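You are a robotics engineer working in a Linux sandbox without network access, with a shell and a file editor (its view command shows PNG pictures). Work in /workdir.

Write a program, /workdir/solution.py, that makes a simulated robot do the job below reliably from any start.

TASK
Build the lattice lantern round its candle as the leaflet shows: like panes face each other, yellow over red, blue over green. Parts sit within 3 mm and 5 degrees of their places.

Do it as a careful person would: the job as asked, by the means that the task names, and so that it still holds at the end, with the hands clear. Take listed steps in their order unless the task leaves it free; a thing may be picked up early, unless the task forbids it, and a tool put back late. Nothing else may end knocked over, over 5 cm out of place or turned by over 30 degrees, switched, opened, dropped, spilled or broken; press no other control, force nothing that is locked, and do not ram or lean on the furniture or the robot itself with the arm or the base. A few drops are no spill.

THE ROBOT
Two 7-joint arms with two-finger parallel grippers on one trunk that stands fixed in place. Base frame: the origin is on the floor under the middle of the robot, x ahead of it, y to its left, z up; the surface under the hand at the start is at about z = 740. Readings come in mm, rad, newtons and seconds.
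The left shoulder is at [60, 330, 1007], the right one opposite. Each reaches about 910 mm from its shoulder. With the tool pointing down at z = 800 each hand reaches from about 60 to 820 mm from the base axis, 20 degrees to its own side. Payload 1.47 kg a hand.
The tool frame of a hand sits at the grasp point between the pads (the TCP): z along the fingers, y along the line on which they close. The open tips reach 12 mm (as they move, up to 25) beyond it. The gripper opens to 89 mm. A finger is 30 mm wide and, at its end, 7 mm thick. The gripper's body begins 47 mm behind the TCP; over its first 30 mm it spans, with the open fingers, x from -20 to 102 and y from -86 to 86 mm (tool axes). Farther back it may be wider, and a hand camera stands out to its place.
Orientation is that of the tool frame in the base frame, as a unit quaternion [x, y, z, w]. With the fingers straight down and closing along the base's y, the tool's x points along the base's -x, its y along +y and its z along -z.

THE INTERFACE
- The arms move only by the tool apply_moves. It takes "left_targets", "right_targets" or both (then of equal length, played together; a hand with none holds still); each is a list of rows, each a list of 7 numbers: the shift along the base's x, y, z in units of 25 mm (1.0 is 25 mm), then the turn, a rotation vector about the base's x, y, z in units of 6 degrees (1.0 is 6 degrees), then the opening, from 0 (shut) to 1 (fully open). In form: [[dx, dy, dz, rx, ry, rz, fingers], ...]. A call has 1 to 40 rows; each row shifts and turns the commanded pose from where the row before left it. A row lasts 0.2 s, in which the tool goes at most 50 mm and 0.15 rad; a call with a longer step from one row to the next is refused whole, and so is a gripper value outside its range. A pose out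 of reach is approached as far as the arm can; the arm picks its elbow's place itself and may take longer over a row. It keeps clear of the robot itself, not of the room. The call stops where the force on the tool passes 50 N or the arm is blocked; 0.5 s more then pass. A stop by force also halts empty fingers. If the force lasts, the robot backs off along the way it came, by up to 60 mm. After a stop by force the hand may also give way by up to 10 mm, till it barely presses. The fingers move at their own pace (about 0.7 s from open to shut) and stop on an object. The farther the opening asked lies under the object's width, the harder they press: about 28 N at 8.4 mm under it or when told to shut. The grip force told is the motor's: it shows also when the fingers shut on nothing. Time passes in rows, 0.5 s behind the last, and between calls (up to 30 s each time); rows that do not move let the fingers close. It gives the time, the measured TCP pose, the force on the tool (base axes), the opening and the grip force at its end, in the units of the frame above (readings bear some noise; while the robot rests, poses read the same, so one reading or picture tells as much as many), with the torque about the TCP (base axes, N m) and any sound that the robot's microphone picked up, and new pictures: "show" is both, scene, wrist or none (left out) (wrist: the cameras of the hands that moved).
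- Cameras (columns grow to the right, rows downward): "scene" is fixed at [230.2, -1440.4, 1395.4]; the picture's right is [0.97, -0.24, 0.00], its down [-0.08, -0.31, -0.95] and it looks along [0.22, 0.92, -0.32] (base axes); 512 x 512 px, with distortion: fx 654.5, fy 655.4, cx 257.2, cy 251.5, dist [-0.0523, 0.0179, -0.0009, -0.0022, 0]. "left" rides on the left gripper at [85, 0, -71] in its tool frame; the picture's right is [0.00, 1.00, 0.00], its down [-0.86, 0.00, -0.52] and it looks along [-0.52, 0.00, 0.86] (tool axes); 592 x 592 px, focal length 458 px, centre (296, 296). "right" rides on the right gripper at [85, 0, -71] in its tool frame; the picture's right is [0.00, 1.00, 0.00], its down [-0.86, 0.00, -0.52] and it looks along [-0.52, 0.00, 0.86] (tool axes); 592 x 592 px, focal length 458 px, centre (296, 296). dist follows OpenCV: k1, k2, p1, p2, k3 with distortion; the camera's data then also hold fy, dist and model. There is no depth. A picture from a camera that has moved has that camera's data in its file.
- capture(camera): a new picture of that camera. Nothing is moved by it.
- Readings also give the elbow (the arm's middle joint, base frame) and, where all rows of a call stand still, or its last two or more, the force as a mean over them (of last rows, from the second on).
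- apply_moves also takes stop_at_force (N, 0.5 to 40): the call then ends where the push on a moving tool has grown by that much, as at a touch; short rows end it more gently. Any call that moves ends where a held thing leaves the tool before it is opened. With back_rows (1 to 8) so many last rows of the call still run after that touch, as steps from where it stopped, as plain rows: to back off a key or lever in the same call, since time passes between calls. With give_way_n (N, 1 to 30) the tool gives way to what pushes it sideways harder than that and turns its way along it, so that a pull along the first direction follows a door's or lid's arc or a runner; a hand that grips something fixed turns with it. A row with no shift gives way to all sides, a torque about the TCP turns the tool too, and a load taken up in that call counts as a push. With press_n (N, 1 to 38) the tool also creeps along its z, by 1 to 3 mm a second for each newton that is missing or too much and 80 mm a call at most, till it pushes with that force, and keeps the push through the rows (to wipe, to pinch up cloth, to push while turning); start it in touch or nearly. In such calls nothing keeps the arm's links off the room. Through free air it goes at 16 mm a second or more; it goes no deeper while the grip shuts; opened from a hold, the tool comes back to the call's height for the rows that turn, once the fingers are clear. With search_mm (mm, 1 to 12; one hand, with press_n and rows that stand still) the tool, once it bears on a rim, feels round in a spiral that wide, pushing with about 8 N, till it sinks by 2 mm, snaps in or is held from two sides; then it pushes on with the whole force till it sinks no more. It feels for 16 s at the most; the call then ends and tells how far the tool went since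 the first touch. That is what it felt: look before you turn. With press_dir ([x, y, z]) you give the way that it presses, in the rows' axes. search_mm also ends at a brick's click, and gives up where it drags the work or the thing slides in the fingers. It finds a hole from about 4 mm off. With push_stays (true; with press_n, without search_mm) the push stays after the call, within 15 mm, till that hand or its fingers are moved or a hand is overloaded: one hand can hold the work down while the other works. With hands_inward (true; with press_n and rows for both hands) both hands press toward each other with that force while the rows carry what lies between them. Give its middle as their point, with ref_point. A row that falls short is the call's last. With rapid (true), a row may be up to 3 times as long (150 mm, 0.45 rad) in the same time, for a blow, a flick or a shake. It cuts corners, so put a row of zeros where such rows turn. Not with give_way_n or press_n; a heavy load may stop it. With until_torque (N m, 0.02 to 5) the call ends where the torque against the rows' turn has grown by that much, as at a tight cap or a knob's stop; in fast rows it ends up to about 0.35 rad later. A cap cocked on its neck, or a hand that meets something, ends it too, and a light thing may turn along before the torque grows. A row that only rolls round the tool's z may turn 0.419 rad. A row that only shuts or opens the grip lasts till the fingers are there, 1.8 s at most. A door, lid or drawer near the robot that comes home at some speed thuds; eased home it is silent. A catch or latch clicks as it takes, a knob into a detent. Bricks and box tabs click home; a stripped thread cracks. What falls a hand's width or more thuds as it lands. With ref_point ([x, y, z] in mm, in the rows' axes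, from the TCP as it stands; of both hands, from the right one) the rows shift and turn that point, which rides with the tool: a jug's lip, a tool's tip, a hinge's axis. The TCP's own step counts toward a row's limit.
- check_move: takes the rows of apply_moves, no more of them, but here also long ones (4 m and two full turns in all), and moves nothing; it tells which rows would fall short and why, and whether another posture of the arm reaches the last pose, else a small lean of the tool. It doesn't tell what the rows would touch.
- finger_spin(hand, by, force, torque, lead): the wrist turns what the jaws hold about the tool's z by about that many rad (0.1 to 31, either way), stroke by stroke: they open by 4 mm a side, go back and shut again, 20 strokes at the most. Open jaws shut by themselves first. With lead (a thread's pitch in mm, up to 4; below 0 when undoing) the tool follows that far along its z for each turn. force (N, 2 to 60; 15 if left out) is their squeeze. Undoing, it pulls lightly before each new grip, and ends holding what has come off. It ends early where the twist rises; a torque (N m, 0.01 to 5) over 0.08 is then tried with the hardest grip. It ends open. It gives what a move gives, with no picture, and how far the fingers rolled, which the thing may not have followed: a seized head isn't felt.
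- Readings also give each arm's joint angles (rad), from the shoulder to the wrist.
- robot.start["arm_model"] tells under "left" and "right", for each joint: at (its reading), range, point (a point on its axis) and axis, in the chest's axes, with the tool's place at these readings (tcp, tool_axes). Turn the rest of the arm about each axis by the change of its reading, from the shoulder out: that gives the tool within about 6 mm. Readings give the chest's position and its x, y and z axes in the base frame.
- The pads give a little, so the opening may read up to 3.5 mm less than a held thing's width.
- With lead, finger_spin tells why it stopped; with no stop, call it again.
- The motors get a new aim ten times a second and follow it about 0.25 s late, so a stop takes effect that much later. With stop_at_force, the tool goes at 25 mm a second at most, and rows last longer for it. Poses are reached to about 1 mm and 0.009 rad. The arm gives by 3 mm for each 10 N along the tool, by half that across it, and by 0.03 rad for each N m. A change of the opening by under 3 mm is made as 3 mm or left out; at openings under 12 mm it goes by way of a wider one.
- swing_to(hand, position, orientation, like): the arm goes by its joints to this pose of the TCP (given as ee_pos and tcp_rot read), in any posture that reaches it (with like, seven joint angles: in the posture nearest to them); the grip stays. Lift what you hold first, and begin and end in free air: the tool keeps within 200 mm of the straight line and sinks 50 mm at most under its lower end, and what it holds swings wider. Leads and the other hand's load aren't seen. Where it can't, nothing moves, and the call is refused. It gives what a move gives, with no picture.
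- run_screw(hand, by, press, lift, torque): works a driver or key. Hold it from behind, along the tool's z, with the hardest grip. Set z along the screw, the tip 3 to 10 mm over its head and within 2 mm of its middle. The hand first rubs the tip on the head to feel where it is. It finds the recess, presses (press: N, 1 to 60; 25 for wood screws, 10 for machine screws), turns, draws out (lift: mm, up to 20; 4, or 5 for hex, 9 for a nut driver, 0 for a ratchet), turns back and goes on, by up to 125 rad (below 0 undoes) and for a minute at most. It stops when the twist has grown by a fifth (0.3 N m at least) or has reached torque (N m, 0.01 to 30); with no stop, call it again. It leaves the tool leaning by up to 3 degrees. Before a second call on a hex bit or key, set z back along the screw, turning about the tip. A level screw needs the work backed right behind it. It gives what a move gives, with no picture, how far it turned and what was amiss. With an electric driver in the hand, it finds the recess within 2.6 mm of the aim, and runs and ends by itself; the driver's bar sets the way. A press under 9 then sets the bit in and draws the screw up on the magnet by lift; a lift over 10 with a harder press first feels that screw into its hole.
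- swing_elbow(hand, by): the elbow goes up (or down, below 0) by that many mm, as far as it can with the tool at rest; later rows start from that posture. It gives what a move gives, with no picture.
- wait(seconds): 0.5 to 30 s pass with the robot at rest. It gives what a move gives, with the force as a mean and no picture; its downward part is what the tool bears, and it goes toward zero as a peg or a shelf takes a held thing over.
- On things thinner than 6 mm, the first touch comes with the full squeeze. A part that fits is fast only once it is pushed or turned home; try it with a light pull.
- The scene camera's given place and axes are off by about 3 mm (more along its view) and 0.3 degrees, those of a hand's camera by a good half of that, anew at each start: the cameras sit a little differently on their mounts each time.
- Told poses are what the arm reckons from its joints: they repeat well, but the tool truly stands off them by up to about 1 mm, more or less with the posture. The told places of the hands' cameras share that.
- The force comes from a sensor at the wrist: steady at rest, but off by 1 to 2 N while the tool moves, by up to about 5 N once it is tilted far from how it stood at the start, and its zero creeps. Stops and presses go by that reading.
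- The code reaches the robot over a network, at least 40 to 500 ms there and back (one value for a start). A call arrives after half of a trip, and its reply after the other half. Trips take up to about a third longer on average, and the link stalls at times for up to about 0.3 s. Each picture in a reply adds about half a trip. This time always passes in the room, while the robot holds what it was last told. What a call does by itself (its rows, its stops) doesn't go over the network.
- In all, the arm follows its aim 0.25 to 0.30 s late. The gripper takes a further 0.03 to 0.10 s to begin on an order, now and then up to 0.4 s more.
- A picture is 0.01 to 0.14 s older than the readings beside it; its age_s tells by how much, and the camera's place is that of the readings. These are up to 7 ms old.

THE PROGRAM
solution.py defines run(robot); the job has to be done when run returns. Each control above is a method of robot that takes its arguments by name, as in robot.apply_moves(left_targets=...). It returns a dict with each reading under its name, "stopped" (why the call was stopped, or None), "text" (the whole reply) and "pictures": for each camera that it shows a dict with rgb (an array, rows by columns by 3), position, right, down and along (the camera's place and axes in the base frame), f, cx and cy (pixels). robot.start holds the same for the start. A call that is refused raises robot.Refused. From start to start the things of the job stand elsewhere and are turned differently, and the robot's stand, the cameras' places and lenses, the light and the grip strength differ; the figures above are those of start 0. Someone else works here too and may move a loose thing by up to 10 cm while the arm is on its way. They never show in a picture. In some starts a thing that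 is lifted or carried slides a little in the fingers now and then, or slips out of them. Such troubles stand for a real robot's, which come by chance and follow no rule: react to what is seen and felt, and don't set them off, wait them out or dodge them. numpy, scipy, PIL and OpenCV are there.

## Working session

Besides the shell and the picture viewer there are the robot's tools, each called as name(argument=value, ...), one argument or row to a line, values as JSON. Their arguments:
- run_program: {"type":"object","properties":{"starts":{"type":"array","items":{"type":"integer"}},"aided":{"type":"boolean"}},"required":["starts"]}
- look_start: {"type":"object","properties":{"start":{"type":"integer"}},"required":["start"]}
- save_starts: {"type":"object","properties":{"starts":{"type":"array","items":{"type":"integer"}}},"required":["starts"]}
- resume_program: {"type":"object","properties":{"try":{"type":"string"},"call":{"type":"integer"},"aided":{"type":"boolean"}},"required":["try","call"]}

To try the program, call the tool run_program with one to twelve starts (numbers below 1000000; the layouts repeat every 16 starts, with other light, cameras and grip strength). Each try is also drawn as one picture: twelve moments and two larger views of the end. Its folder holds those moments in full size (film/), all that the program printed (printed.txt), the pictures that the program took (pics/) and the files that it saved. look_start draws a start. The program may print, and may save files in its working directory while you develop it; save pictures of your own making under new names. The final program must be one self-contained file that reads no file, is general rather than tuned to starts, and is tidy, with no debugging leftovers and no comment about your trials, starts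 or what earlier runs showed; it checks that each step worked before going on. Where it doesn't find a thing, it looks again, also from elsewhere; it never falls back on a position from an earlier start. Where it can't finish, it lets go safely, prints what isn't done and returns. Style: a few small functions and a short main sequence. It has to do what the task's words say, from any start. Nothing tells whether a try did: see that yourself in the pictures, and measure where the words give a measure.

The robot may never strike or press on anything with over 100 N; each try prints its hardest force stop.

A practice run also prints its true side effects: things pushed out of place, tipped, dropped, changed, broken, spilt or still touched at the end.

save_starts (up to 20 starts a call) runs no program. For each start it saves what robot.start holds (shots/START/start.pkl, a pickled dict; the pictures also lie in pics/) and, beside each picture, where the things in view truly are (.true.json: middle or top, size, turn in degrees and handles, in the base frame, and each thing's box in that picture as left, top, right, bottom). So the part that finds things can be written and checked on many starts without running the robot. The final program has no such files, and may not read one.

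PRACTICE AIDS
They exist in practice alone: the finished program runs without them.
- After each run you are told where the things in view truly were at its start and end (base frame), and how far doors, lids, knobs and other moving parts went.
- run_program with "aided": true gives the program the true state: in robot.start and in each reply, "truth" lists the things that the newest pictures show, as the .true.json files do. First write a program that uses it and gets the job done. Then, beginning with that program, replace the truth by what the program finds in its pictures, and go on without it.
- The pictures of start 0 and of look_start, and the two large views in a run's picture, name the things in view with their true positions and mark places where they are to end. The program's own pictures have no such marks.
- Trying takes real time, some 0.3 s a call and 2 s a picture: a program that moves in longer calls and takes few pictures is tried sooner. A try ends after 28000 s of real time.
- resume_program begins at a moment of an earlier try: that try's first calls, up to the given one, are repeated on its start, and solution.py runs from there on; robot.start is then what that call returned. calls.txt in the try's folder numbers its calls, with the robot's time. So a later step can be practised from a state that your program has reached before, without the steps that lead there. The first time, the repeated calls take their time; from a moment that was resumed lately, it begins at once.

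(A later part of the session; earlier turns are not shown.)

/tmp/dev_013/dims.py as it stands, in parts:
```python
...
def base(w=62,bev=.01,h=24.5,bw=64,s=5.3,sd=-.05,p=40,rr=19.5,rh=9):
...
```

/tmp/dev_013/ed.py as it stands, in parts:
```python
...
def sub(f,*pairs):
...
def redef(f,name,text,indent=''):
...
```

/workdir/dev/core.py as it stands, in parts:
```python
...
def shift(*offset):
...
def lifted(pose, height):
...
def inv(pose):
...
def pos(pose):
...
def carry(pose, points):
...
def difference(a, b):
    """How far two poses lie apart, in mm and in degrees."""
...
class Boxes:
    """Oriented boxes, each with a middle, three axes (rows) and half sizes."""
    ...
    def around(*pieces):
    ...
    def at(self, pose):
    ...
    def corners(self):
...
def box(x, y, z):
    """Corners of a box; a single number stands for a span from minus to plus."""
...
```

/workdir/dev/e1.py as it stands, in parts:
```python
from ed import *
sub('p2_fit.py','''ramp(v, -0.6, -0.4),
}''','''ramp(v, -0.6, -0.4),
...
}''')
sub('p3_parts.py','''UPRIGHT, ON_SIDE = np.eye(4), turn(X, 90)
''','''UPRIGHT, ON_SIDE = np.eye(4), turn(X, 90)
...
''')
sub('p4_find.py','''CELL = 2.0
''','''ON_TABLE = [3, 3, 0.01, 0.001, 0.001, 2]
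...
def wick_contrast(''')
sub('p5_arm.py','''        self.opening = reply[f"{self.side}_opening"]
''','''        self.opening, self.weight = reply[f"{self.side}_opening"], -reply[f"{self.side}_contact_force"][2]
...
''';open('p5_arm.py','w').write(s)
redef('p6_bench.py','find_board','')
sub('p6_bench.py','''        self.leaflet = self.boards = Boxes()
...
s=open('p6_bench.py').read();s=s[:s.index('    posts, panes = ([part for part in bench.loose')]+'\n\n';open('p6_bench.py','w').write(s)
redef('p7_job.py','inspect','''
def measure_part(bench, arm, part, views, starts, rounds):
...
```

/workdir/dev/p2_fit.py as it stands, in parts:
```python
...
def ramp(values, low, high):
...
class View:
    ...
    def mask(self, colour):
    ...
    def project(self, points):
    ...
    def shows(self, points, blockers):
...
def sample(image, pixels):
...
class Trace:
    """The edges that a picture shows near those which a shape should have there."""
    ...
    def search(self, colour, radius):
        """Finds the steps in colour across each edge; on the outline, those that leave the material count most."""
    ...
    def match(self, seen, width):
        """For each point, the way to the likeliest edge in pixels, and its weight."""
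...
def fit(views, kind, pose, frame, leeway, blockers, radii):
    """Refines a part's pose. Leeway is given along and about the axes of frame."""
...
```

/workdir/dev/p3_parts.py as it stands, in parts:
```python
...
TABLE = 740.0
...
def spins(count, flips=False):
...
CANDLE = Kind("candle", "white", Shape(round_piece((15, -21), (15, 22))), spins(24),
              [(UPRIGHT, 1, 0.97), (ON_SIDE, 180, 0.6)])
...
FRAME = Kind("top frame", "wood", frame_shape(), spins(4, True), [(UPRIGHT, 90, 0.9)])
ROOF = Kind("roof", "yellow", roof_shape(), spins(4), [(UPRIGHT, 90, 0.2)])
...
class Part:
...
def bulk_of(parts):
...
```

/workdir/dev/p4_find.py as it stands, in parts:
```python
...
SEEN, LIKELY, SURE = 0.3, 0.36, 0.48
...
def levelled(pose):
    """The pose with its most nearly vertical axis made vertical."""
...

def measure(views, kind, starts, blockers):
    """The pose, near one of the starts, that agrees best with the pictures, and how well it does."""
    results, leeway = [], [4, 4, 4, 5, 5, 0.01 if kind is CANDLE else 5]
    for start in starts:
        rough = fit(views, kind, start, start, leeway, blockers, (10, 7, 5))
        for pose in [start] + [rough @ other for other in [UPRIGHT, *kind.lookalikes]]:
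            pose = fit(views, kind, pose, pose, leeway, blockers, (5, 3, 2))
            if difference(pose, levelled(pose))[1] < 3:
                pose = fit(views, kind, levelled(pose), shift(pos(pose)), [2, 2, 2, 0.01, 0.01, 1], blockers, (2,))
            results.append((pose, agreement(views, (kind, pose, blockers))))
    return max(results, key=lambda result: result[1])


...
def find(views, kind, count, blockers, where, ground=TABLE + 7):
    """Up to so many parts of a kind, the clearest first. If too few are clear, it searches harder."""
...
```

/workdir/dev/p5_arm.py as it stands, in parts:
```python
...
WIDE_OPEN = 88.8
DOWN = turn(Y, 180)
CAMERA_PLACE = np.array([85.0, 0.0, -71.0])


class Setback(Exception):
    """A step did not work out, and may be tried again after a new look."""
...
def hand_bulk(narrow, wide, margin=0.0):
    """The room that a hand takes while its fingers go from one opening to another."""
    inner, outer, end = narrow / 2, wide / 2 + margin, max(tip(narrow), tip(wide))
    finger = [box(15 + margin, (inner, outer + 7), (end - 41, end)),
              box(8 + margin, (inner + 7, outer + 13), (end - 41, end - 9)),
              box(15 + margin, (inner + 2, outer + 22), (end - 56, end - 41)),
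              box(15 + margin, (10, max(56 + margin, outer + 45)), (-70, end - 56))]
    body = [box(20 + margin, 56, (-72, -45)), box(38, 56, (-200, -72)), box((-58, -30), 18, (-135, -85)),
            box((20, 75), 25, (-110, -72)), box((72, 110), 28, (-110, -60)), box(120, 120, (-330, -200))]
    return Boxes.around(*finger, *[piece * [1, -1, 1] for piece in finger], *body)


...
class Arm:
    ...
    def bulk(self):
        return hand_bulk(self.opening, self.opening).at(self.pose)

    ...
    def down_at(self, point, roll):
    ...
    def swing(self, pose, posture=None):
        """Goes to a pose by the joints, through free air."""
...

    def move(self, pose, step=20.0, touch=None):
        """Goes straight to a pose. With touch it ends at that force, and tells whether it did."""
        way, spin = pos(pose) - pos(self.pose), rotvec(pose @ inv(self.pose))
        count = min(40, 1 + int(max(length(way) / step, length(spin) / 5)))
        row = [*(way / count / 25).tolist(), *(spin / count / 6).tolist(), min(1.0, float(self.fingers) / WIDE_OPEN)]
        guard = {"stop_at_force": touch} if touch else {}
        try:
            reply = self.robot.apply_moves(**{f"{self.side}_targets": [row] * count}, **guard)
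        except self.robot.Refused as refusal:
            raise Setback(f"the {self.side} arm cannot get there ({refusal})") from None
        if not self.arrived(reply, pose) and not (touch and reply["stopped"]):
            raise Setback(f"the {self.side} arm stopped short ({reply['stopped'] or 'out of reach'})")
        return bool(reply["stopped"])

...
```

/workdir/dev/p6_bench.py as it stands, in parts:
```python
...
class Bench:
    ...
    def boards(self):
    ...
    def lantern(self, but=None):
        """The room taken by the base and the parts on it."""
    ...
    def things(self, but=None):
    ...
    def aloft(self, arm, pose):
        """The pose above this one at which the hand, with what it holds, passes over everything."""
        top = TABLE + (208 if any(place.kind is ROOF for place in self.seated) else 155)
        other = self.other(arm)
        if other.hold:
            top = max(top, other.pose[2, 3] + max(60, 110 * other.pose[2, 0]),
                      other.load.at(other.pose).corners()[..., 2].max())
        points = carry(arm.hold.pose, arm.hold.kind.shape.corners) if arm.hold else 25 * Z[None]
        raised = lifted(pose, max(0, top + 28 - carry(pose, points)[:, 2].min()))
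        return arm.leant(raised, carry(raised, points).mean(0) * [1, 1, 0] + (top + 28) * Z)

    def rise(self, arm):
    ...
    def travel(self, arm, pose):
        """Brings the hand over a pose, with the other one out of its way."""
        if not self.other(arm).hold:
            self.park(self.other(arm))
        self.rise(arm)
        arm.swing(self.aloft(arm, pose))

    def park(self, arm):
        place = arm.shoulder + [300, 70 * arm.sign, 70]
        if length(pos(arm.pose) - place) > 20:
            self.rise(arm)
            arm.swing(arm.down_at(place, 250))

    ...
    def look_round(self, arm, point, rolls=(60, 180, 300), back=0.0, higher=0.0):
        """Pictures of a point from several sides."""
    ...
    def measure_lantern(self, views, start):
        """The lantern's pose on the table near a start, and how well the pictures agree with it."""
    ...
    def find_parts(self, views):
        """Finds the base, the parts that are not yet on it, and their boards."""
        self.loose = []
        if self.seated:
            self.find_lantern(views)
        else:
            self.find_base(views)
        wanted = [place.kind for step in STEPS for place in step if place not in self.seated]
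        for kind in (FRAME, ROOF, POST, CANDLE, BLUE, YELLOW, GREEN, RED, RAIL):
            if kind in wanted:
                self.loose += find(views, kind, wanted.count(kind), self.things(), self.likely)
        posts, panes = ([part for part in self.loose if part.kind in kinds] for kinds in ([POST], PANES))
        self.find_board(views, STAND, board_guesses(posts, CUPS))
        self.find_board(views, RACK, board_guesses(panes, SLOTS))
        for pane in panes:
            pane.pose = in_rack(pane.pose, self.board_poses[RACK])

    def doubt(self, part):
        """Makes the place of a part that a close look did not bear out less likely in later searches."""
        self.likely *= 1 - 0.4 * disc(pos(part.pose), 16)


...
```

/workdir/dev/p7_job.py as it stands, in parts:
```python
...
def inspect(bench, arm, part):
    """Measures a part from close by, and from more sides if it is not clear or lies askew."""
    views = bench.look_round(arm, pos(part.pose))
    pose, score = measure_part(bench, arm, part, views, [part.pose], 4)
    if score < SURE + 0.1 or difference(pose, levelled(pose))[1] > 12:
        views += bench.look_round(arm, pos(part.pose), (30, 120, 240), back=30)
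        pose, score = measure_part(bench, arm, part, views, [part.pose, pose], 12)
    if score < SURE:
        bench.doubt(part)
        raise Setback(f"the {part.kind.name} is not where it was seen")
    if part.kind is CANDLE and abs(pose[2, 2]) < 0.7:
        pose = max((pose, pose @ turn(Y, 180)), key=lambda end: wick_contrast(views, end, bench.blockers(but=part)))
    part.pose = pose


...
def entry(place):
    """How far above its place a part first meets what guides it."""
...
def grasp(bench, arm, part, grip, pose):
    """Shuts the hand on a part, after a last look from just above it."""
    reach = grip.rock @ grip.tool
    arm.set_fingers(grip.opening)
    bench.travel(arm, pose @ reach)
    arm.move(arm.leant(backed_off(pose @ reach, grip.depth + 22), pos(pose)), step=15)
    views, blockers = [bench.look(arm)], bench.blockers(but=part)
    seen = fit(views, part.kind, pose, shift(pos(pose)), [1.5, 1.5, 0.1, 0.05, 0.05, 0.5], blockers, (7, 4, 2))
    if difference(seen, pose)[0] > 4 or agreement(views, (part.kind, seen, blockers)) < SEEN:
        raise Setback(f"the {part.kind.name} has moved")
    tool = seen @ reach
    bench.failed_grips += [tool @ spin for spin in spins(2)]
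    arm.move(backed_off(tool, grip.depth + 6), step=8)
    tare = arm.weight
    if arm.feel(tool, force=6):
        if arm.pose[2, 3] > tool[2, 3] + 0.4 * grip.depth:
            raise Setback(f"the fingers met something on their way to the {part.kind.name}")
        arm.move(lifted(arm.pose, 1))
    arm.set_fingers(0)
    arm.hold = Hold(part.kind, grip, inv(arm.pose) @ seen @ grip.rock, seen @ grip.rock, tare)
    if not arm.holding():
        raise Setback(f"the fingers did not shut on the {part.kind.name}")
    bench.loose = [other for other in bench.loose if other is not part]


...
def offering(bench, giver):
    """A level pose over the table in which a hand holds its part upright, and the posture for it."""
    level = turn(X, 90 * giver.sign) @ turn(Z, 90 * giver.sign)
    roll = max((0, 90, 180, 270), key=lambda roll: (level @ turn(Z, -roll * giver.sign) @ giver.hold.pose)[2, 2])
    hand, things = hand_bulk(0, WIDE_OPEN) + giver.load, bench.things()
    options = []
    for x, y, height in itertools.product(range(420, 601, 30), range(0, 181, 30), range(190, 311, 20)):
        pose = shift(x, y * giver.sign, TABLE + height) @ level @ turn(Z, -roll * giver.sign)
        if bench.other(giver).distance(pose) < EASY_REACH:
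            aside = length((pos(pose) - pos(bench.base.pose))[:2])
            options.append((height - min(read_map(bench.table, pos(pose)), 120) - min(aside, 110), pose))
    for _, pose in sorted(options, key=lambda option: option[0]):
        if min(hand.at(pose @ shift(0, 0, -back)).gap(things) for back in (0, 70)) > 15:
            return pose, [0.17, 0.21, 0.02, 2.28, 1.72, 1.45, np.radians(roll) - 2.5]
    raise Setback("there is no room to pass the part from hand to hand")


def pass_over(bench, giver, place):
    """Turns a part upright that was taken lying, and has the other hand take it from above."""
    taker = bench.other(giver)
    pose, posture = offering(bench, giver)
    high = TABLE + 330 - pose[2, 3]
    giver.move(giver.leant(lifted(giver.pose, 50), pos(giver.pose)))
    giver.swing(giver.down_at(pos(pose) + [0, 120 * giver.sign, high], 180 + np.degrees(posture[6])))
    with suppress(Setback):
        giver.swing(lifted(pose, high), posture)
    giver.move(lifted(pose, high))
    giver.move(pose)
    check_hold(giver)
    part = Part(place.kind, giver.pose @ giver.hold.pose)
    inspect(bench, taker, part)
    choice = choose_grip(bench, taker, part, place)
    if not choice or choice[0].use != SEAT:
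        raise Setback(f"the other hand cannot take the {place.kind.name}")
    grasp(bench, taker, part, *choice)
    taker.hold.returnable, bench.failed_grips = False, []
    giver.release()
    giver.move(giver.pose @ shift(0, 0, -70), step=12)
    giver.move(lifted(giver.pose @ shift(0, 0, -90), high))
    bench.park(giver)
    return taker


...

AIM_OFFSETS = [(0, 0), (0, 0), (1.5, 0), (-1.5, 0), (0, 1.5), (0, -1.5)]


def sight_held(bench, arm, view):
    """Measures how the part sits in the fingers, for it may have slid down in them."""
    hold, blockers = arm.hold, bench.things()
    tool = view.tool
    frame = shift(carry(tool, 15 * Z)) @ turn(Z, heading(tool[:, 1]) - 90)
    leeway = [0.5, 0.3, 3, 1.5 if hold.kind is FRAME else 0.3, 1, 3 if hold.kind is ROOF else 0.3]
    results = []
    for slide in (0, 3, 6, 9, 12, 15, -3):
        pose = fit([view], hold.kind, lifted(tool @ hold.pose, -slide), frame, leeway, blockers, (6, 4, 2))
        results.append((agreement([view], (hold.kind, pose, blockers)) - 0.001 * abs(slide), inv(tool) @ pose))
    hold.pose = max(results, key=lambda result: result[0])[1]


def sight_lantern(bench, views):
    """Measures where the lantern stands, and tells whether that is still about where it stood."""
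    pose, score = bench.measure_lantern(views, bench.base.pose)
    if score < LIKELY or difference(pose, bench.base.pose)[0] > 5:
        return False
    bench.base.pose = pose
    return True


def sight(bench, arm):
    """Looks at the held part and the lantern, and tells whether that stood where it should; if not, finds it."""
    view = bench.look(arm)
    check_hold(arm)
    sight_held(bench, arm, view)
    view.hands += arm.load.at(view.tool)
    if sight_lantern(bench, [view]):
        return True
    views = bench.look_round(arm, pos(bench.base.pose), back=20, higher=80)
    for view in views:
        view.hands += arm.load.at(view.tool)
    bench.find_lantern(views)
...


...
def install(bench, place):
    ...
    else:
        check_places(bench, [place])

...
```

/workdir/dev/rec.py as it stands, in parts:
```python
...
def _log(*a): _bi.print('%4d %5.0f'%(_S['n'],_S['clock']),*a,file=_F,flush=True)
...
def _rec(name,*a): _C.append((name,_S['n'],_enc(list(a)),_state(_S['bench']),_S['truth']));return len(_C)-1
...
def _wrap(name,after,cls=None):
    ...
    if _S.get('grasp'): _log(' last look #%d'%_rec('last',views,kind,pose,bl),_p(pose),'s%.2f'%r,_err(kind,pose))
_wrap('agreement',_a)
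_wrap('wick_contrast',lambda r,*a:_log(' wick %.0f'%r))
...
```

```bash
cd /workdir/dev && grep -h wick ../runs/01[234]_*/out.txt | awk '{printf "%s ",$4}'; echo; cat > e2.py <<'E'
from ed import *
redef('p2_fit.py','agreement','''
def edge_agreement(views, *pieces):
    """How well the pictures show the edges of some pieces, from 0 to 1.

    A piece is a kind of part, its pose and what may hide it.
    """
    edges = [np.zeros(4)]
    for view, (kind, pose, blockers) in itertools.product(views, pieces):
        seen = inv(view.pose) @ pose
        trace = Trace(view, kind.shape, kind.colour, seen, blockers + view.hands, 3)
        edges.append(trace.match(seen, 1.0)[1] * np.where(trace.outline, 1, 3))
    return np.sqrt(np.concatenate(edges)).mean()


def agreement(views, *pieces):
    """As edge_agreement, but less where the pieces do not show their colours."""
    filling = [np.zeros(4)]
    for view, (kind, pose, blockers) in itertools.product(views, pieces):
        inside = carry(pose, kind.shape.filling)
        shown = view.shows(inside, blockers + view.hands)
        filling.append(sample(view.mask(kind.colour), view.project(inside)[None])[0][shown])
    return edge_agreement(views, *pieces) * ramp(np.concatenate(filling).mean(), 0.0, 0.45)
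''')
sub('p3_parts.py','119.5','118.3')
sub('p4_find.py','''            if difference(pose, levelled(pose))[1] < 3:
                pose = fit(views, kind, levelled(pose), shift(pos(pose)), [2, 2, 2, 0.01, 0.01, 1], blockers, (2,))
            results.append((pose, agreement(views, (kind, pose, blockers))))
''','''            if tilt(pose) > 3:
                results.append((pose, agreement(views, (kind, pose, blockers)) - 0.02))
            if tilt(pose) < 6:
                pose = fit(views, kind, levelled(pose), shift(pos(pose)), [2, 2, 2, 0.01, 0.01, 1], blockers, (3, 2))
                results.append((pose, agreement(views, (kind, pose, blockers))))
''','''def measure(''','''def tilt(pose):
    return difference(pose, levelled(pose))[1]


def measure(''')
sub('p5_arm.py','''    body = [box(20 + margin, 56, (-72, -45)), box(38, 56, (-200, -72)), box((-58, -30), 18, (-135, -85)),
            box((20, 75), 25, (-110, -72)), box((72, 110), 28, (-110, -60)), box(120, 120, (-330, -200))]
''','''    body = [box((-20 - margin, 33), 56, (-72, -45)), box(38, 56, (-200, -72)), box((-58, -30), 18, (-135, -85)),
            box((20, 75), 25, (-110, -72)), box((72, 110), 28, (-110, -60)), box(75, 75, (-330, -200))]
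''','''CAMERA_PLACE = np.array([85.0, 0.0, -71.0])
''','''CAMERA_PLACE = np.array([85.0, 0.0, -71.0])
FOREARM = Boxes.around(box(120, 120, (-330, -200)))
''','return hand_bulk(self.opening, self.opening).at(self.pose)','return (hand_bulk(self.opening, self.opening) + FOREARM).at(self.pose)')
sub('p6_bench.py','''        top = TABLE + (208 if any(place.kind is ROOF for place in self.seated) else 155)
''','''        top = (self.lantern() + bulk_of(self.loose)).corners()[..., 2].max(initial=TABLE + 155)
''','''        self.rise(arm)
        arm.swing(self.aloft(arm, pose))
''','''        self.rise(arm)
        arm.go(self.aloft(arm, pose))
''','arm.swing(arm.down_at(place, 250))','arm.go(arm.down_at(place, 250))',
'''        """Finds the base, the parts that are not yet on it, and their boards."""
        self.loose = []
''','''        """Finds the base, the parts that are not on it, and their boards."""
        self.loose = [part for part in self.loose if abs(pos(inv(self.base.pose) @ part.pose)[:2]).max() < 55]
''','''            if kind in wanted:
                self.loose += find(views, kind, wanted.count(kind), self.things(), self.likely)
''','''            count = wanted.count(kind) - sum(part.kind is kind for part in self.loose)
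            if count > 0:
                self.loose += find(views, kind, count, self.things(), self.likely)
''','''        self.likely *= 1''','''        self.loose = [other for other in self.loose if other is not part]
        self.likely *= 1''')
sub('p5_arm.py','''    def move(self, pose, step''','''    def go(self, pose):
        """Swings to a pose that points down; if need be, by way of one in front of the shoulder."""
        try:
            self.swing(pose)
        except Setback:
            roll = (self.roll(self.pose) + self.roll(pose)) / 2
            self.swing(self.down_at(self.shoulder + [420, -100 * self.sign, 70], roll))
            self.swing(pose)

    def move(self, pose, step''')
sub('p7_job.py','difference(pose, levelled(pose))[1] > 12','tilt(pose) > 12',
'''    if difference(seen, pose)[0] > 4 or agreement(views, (part.kind, seen, blockers)) < SEEN:
        raise Setback(f"the {part.kind.name} has moved")
    tool = seen @ reach
    bench.failed_grips += [tool @ spin for spin in spins(2)]
''','''    tool = seen @ reach
    bench.failed_grips += [tool @ spin for spin in spins(2)]
    if difference(seen, pose)[0] > 4 or edge_agreement(views, (part.kind, seen, blockers)) < LIKELY:
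        raise Setback(f"the {part.kind.name} has moved")
''','hand_bulk(0, WIDE_OPEN) + giver.load','hand_bulk(0, WIDE_OPEN) + FOREARM + giver.load',
'giver.swing(giver.down_at(','giver.go(giver.down_at(',
'''    leeway = [0.5, 0.3, 3, 1.5 if hold.kind is FRAME else 0.3, 1, 3 if hold.kind is ROOF else 0.3]
''','''    leeway = PLAY_IN_FINGERS.get(hold.kind, [0.5, 0.3, 3, 0.3, 1, 0.3])
''','''(0, 1.5), (0, -1.5)]
''','''(0, 1.5), (0, -1.5)]
PLAY_IN_FINGERS = {FRAME: [0.5, 0.3, 3, 1.5, 1, 0.3], ROOF: [0.03, 0.03, 3, 0.05, 0.05, 3]}
''','(agreement([view], (hold.kind, pose, blockers)) - 0.001','(edge_agreement([view], (hold.kind, pose, blockers)) - 0.003',
'''    if sight_lantern(bench, [view]):''','''    if sight_lantern(bench, [view], noise=2.5 if arm.hold.kind is ROOF else 0):''')
redef('p7_job.py','sight_lantern','''
def sight_lantern(bench, views, noise=0.0):
    """Measures where the lantern stands, and tells whether that is still about where it stood.

    A change of less than noise is put down to the pictures.
    """
    pose, score = bench.measure_lantern(views, bench.base.pose)
    change = difference(pose, bench.base.pose)[0]
    if score < LIKELY or change > 5:
        return False
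    if change > noise:
        bench.base.pose = pose
    return True
''')
redef('p7_job.py','check_places','''
def in_place(bench, views, place):
    goal, blockers = bench.base.pose @ place.pose, bench.blockers(but=place)
    pose = fit(views, place.kind, goal, goal, [2, 2, 2, 0.1, 0.1, 1], blockers, (7, 5, 3, 2))
    off, turned = difference(pose, goal)
    return (agreement(views, (place.kind, pose, blockers)) > LIKELY and off < (2.3 if place.kind is ROOF else 3)
            and (turned < 4 or place.kind is CANDLE))


def check_places(bench, places):
    """Looks at the lantern from all sides. A part that is not in its place counts as loose again."""
    arm, views = min(bench.arms, key=lambda arm: difference(arm.pose, bench.base.pose)[0]), []
    for rolls in ((45, 135, 225, 315), (90, 180, 270)):
        views += bench.look_round(arm, carry(bench.base.pose, places[0].pose[2, 3] * Z), rolls, back=35)
        if not sight_lantern(bench, views):
            raise Setback("the lantern has moved")
        places = [place for place in places if not in_place(bench, views, place)]
        if not places:
            return
    for place in places:
        bench.seated.remove(place)
        starts = [lifted(bench.base.pose @ place.pose, height) for height in np.arange(0, entry(place) + 5, 6)]
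        pose, score = search(views, place.kind, starts, bench.blockers(), 4)
        if score > SURE:
            bench.loose.append(Part(place.kind, pose))
    raise Setback(f"the {places[0].kind.name} is not in its place")
''')
sub('rec.py',"_wrap('agreement',_a)","""_wrap('edge_agreement',_a)
def _a(r,views,kind,goal,*a):
    if _S.get('in_place'): _log(' place #%d'%_rec('place',views,kind,[goal],a[2],r),kind.name,pos(r)-pos(goal),'%.1f'%difference(r,goal)[1])
_wrap('fit',_a);_wrap('in_place',lambda r,*a:_log('   ok' if r else '   AMISS',_S['ag'][-1]))""")
E
python3 e2.py && bash build.sh && (python3 t9.py 013_start{1,5,8,10,11,12,14} > /tmp/a.txt 2>&1 &  python3 t9.py 013_start15 012_start{2,3,4,6,7,9} > /tmp/b.txt 2>&1; python3 t8.py 014_start21 >> /tmp/b.txt; wait; cat /tmp/a.txt /tmp/b.txt | sed -E 's/\[.0\.[0-9]+., .0\.[0-9]+.\] \[0, 0, 0, 0, 0, 0, 0, 0\]//')
```

```text
50 2 7 86 31 0 19 2 133 0 5 108 104 9 
ok 1.0
1699 ../solution.py
013_start1 19  | red pane seat w4 d15.0 c23  | red pane seat w4 d15.0 c23  | green pane seat w4 d15.0 c23  | green pane seat w4 d15.0 c23  | rail pass w69 d10.8 c0  
013_start5 19  | red pane seat w4 d15.0 c23  | red pane seat w4 d15.0 c23  | green pane seat w4 d15.0 c23  | green pane seat w4 d15.0 c23  | rail pass w69 d10.8 c-8  | rail None [350.6 260.5 747.4] y103.1 t0.0set  w69 d10.0 c43 
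013_start8 19  | red pane seat w4 d15.0 c23  | red pane seat w4 d15.0 c23  | green pane seat w4 d15.0 c23  | green pane seat w4 d11.0 c68  
013_start10 19  | red pane seat w4 d15.0 c23  | red pane seat w4 d15.0 c23  | green pane seat w4 d15.0 c23  | green pane seat w4 d15.0 c23  | rail pass w69 d10.8 c-8  
013_start11 19  | red pane seat w4 d15.0 c23  | red pane seat w4 d15.0 c23  | green pane seat w4 d15.0 c23  | green pane seat w4 d15.0 c23  | rail pass w69 d10.8 c-8  | rail None [460.7 313.6 747.6] y99.6 t0.0set  w69 d10.0 c43 
013_start12 19  | red pane seat w4 d15.0 c23  | red pane seat w4 d15.0 c23  | green pane seat w4 d15.0 c23  | green pane seat w4 d15.0 c23  | rail pass w69 d10.8 c-3  | rail pass w69 d10.8 c6  
013_start14 19  | red pane seat w4 d15.0 c23  | red pane seat w4 d15.0 c23  | green pane seat w4 d15.0 c23  | green pane seat w4 d15.0 c23  | rail None [428.1 182.4 747.7] y-0.2 t0.0set  w69 d10.0 c43 
013_start15 19  | red pane seat w4 d15.0 c23  | red pane seat w4 d15.0 c23  | green pane seat w4 d15.0 c23  | green pane seat w4 d15.0 c23  
012_start2 19  | red pane seat w4 d15.0 c23  | red pane seat w4 d15.0 c23  | green pane seat w4 d15.0 c23  | green pane seat w4 d15.0 c23  
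012_start3 19  | red pane seat w4 d15.0 c23  | red pane seat w4 d15.0 c23  | green pane seat w4 d15.0 c23  | green pane seat w4 d15.0 c23  | rail pass w69 d10.8 c-8  
012_start4 19  | candle pass w30 d27.0 c0  | red pane seat w4 d15.0 c23  | red pane seat w4 d15.0 c23  | green pane seat w4 d15.0 c23  | green pane seat w4 d15.0 c23  | rail None [384.8 312.3 747.3] y111.6 t0.0set  w69 d10.0 c36 
012_start6 19  | candle pass w30 d27.0 c-8  | red pane seat w4 d15.0 c23  | red pane seat w4 d15.0 c23  | green pane seat w4 d15.0 c23  | green pane seat w4 d15.0 c23  | rail None [488.8 347.7 748.1] y171.5 t0.0set  w69 d10.0 c43 
012_start7 19  | red pane seat w4 d15.0 c23  | red pane seat w4 d15.0 c23  | green pane seat w4 d15.0 c23  | green pane seat w4 d15.0 c23  | rail seat w12 d8.7 c25  
012_start9 19  | candle pass w30 d27.0 c-8  | red pane seat w4 d15.0 c23  | red pane seat w4 d15.0 c23  | green pane seat w4 d15.0 c23  | green pane seat w4 d15.0 c23  | rail pass w69 d10.8 c-8  | rail pass w69 d10.8 c-8  
014_start21 19 8s [(array([-0.1,  0.2]), '0.62'), (array([-0.9,  0.8]), '0.63')]
  survey [ 703.7 -248.4  742.2] y88.6 t90.0 close [ 704.  -248.8  742.4] y89.0 t90.0
   green pane [ 704.  -248.8  742.4] y89.0 t90.0 pass w69 d3.2 c36 lean0 | pass w69 d3.2 c36 lean0 0.1s
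   rail [349.7 257.9 747.9] y103.3 t0.0 None | set  w69 d10.0 c43 lean0 1.2s
    spot [380. 460. 747.] y103.3 t0.0
```

```bash
cd /workdir && wc -l dev/p*.py && cat dev/build.sh
```

```text
  220 dev/p1_shapes.py
  201 dev/p2_fit.py
  123 dev/p3_parts.py
  177 dev/p4_find.py
  249 dev/p5_arm.py
  208 dev/p6_bench.py
  429 dev/p7_job.py
   16 dev/pane_set.py
    9 dev/prep.py
  138 dev/proto.py
 1770 total
#!/bin/bash
# build.sh [clean|extra files]
cd /workdir/dev; cat p[1-7]_*.py > core.py
if [ "$1" = clean ]; then cp core.py ../solution.py; else cat core.py "$@" rec.py > ../solution.py; fi
python3 -c "import time;t=time.time();import core;print('ok',round(time.time()-t,1))"; wc -l ../solution.py
```

```bash
cd /workdir/dev && cat p5_arm.py
```

```text
# ------------------------------------------------------------------ the arms

WIDE_OPEN = 88.8
DOWN = turn(Y, 180)
CAMERA_PLACE = np.array([85.0, 0.0, -71.0])
FOREARM = Boxes.around(box(120, 120, (-330, -200)))


class Setback(Exception):
    """A step did not work out, and may be tried again after a new look."""


def tip(opening):
    """How far the fingers reach beyond the TCP."""
    return np.interp(opening, [0, 20, 40, 55, 70, 80, 89], [24.6, 25.2, 24.1, 22, 18.7, 15.5, 12])


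def hand_bulk(narrow, wide, margin=0.0):
    """The room that a hand takes while its fingers go from one opening to another."""
    inner, outer, end = narrow / 2, wide / 2 + margin, max(tip(narrow), tip(wide))
    finger = [box(15 + margin, (inner, outer + 7), (end - 41, end)),
              box(8 + margin, (inner + 7, outer + 13), (end - 41, end - 9)),
              box(15 + margin, (inner + 2, outer + 22), (end - 56, end - 41)),
              box(15 + margin, (10, max(56 + margin, outer + 45)), (-70, end - 56))]
    body = [box((-20 - margin, 33), 56, (-72, -45)), box(38, 56, (-200, -72)), box((-58, -30), 18, (-135, -85)),
            box((20, 75), 25, (-110, -72)), box((72, 110), 28, (-110, -60)), box(75, 75, (-330, -200))]
    return Boxes.around(*finger, *[piece * [1, -1, 1] for piece in finger], *body)


def fingertips_shape():
    """The ends of the wide open fingers: a rubber pad on a slightly larger plate."""
    layers = [hull(box(half, y, (-20, end - 2)), box(half - 2, y, (-20, end))) + [0.4, 0, 0]
              for half, y, end in [(14.7, (44.4, 46.4), 9.4), (15.6, (46.4, 51.4), 10.4)]]
    return Shape(*layers, *[layer * [1, -1, 1] for layer in layers])


class Arm:
    """An arm with its hand and camera.

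    Bias is how far its readings lie from its camera's told places. Offset is added
    to both, so that the two arms agree on where things are.
    """

    def __init__(self, robot, side):
        self.robot, self.side, self.sign = robot, side, 1 if side == "left" else -1
        self.shoulder = np.array(robot.start["chest position"]) + [60, 330 * self.sign, 0]
        self.bias = self.offset = np.zeros(3)
        camera = camera_pose(robot.start["pictures"][side])
        self.bias = carry(self.read(robot.start), CAMERA_PLACE) - pos(camera)
        self.pose = self.read(robot.start)
        self.told_mount = self.mount = inv(self.pose) @ camera
        self.table_tint = None
        self.fingers = WIDE_OPEN
        self.hold = None

    def read(self, reply):
        self.opening, self.weight = reply[f"{self.side}_opening"], -reply[f"{self.side}_contact_force"][2]
        pose = shift(reply[f"{self.side}_ee_pos"] - self.bias + self.offset)
        pose[:3, :3] = Rotation.from_quat(reply[f"{self.side}_tcp_rot"]).as_matrix()
        return pose

    @property
    def bulk(self):
        return (hand_bulk(self.opening, self.opening) + FOREARM).at(self.pose)

    @property
    def load(self):
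        """The room that the held part takes, in the tool's frame."""
        return self.hold.kind.shape.bulk.at(self.hold.pose)

    def distance(self, pose):
        return length((pos(pose) - self.shoulder)[:2])

    def wrist(self, pose):
        return pos(pose) - 247 * pose[:3, 2] - self.shoulder

    def spare_reach(self, pose):
        wrist = self.wrist(pose)
        along = wrist @ pose[:3, 2]
        return 643 - np.hypot(along, np.sqrt(wrist @ wrist - along ** 2) - 76)

    def roll(self, pose):
        """The last joint's angle at a pose that points down: 180 is the middle of its range."""
        ahead = np.cross(pose[:3, 1], Z) - pose[:3, 0]
        return self.sign * (heading(ahead) - heading(self.wrist(pose))) % 360

    def reaches(self, pose):
        return self.spare_reach(pose) > 0 and abs(self.roll(pose) - 180) < 155

    def down_at(self, point, roll):
        return shift(point) @ turn(Z, heading(point - self.shoulder) + self.sign * roll) @ DOWN

    def leant(self, pose, pivot):
        """The pose, leant about a point as far as the arm needs to reach it."""
        axis = unit(np.cross(pivot - self.shoulder, Z))
        poses = [about(shift(pivot), turn(axis, lean)) @ pose for lean in range(0, 46, 3)]
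        return next((pose for pose in poses if self.spare_reach(pose) > 4), poses[-1])

    def posture(self, pose):
        """Joint angles, with the elbow up, that about give a pose that points down."""
        wrist = self.wrist(pose)
        out, up = length(wrist[:2]) - 76, wrist[2]
        upper, lower, span = 297.7, 351.2, min(np.hypot(out, up), 645)
        shoulder = np.arctan2(out, up) - np.arccos((upper ** 2 + span ** 2 - lower ** 2) / (2 * upper * span)) - 0.177
        elbow = np.pi - np.arccos((upper ** 2 + lower ** 2 - span ** 2) / (2 * upper * lower)) + 0.4
        return [np.radians(-self.sign * heading(wrist)), shoulder, 0, elbow, 0, np.pi - shoulder - elbow,
                np.radians(self.roll(pose) - 180)]

    def swing(self, pose, posture=None):
        """Goes to a pose by the joints, through free air."""
        try:
            reply = self.robot.swing_to(hand=self.side, position=(pos(pose) + self.bias - self.offset).tolist(),
                                        orientation=Rotation.from_matrix(pose[:3, :3]).as_quat().tolist(),
                                        like=[float(joint) for joint in posture or self.posture(pose)])
        except self.robot.Refused as refusal:
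            raise Setback(f"the {self.side} arm cannot get there ({refusal})") from None
        if not self.arrived(reply, pose):
            raise Setback(f"the {self.side} arm stopped short ({reply['stopped']})")

    def go(self, pose):
        """Swings to a pose that points down; if need be, by way of one in front of the shoulder."""
        try:
            self.swing(pose)
        except Setback:
            roll = (self.roll(self.pose) + self.roll(pose)) / 2
            self.swing(self.down_at(self.shoulder + [420, -100 * self.sign, 70], roll))
            self.swing(pose)

    def move(self, pose, step=20.0, touch=None):
        """Goes straight to a pose. With touch it ends at that force, and tells whether it did."""
        way, spin = pos(pose) - pos(self.pose), rotvec(pose @ inv(self.pose))
        count = min(40, 1 + int(max(length(way) / step, length(spin) / 5)))
        row = [*(way / count / 25).tolist(), *(spin / count / 6).tolist(), min(1.0, float(self.fingers) / WIDE_OPEN)]
        guard = {"stop_at_force": touch} if touch else {}
        try:
            reply = self.robot.apply_moves(**{f"{self.side}_targets": [row] * count}, **guard)
        except self.robot.Refused as refusal:
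            raise Setback(f"the {self.side} arm cannot get there ({refusal})") from None
        if not self.arrived(reply, pose) and not (touch and reply["stopped"]):
            raise Setback(f"the {self.side} arm stopped short ({reply['stopped'] or 'out of reach'})")
        return bool(reply["stopped"])

    def arrived(self, reply, goal):
        reached = self.read(reply)
        there = not reply["stopped"] and "out of reach" not in reply["text"]
        self.pose = goal if there else reached
        return not reply["stopped"] and difference(reached, goal)[0] < 8

    def feel(self, pose, force=8):
        return self.move(pose, step=4, touch=force)

    def set_fingers(self, opening):
        if opening != self.fingers:
            self.fingers = opening
            self.move(self.pose)

    def holding(self):
        return self.hold is not None and abs(self.opening - self.hold.grip.width + 0.5) < 2.8

    def release(self):
        opening, self.hold = self.hold.grip.opening, None
        self.set_fingers(opening)


# ------------------------------------------------------------- ways to grip

SEAT, PASS, MOVE = "to seat it", "to pass it to the other hand", "to set it down elsewhere"


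@dataclass
class Grip:
    """A way to hold a part: the tool's pose in the part's frame, what it is good for and what it costs.

    A pane at the end of the arm's reach is first rocked toward the robot in its slot.
    """
    tool: np.ndarray
    rock: np.ndarray
    width: float
    opening: float
    depth: float
    use: str
    cost: float


@dataclass
class Hold:
    """A part in a hand, with its pose in the tool's frame and where it was taken from.

    Tare is the weight that the hand bore without it.
    """
    kind: Kind
    grip: Grip
    pose: np.ndarray
    origin: np.ndarray
    tare: float
    returnable: bool = True


def either_way(*sizes):
    return (0, *sizes, *[-size for size in sizes])


def grips(use, tips, along, closing, width, depth, backs, slides=(0,), pitches=either_way(8, 16), rocks=(0,), turns=2):
    """Grips with the fingertips at a point, or somewhat back from it, beside it or leaning."""
    site = shift(tips)
    site[:3, :3] = np.column_stack([np.cross(closing, along), closing, along])
    return [Grip(site @ shift(slide, 0, -back - 0.26 * abs(pitch)) @ spin @ turn(Y, pitch) @ shift(0, 0, -tip(width)),
                 rocked(rock), width, width + 13 + 1.5 * abs(rock), depth - back, use,
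                 80 * back / depth + abs(slide) + abs(pitch) + 4 * abs(rock) + abs(tips[0]) + 8 * (use == PASS) * -(site @ spin)[2, 0])
            for back, slide, pitch, rock, spin in itertools.product(backs, slides, pitches, rocks, spins(turns))]


def makeshift_grips(shape):
    """All sorts of grips across a box-like shape."""
    half, found = -shape.corners.min(0), []
    for along, closing, across in itertools.permutations([X, Y, Z]):
        width, side = 2 * half @ closing, half @ across
        found += grips(MOVE, along * (half @ along - 16), -along, closing, width, 16,
                       (0, 6, 10, 12.5), either_way(side / 2 + 10, side), either_way(20, 40))
    return found


def covering(shape, candidates):
    """The grips in which both pads cover enough of the shape."""
    pad = np.mgrid[-14:15, 0:1, -20:-1].reshape(3, -1).T + 0.5 * Z
    return [grip for grip in candidates
            if all(shape.contains(carry(grip.tool, pad + [0, side * (grip.width / 2 - 0.6), tip(grip.width)])).sum() > 18
                   for side in (1, -1))]


PANE_GRIPS = (grips(SEAT, (0, 0, 5), -Z, Y, 4, 19, (0, 4, 8), pitches=either_way(6), rocks=either_way(4, 7, 10, 15))
              + grips(PASS, (0, -5.2, 0), -Y, X, 69, 7.2, (0, 2.5, 4), either_way(12), pitches=(0,))
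              + grips(PASS, (21, 0, 0), -X, Y, 4, 13.5, (0,), pitches=(0,))
              + makeshift_grips(PANE_SHAPE))
GRIPS = {kind: covering(kind.shape, candidates) for kind, candidates in [
    (BASE, grips(MOVE, (0, 0, 1.5), -Z, Y, 39, 7.5, (0,), pitches=either_way(5, 10), turns=12)),
    (CANDLE, grips(SEAT, (0, 0, -8), -Z, Y, 30, 30, (0, 5, 9, 13, 17), turns=1)
     + grips(PASS, (0, -12, -16), -Y, X, 30, 27, (0, 4, 8), either_way(4, 8))),
    (POST, grips(SEAT, (0, 0, 26), -Z, Y, 20, 42, (0,), pitches=either_way(8, 16, 24), turns=1)
     + grips(PASS, (0, -8.5, -8), -Y, X, 20, 18.5, (0, 3, 6, 10), (0, 12, 25, 40))),
    (RAIL, grips(SEAT, (0, 0, -5.7), -Z, Y, 12, 12.7, (0, 1, 2.5, 4, 6), either_way(6, 12), either_way(8, 16, 24), turns=1)
     + grips(PASS, (0, -4.8, 0), -Y, X, 69, 10.8, (0, 1, 2.5), either_way(5, 10, 12.5, 14.5))
     + grips(PASS, (33, -4.8, 0), -Y, Z, 14, 10.8, (0, 1, 2.5))
     + makeshift_grips(RAIL_SHAPE)),
    (FRAME, grips(SEAT, (0, 40.5, -5.5), -Z, Y, 25, 12.5, (0, 1.5, 3), either_way(8), either_way(8))),
    (ROOF, grips(SEAT, (0, 0, 28.5), -Z, Y, 21, 23.5, (0,), turns=12)),
    *[(kind, PANE_GRIPS) for kind in PANES]]}
```

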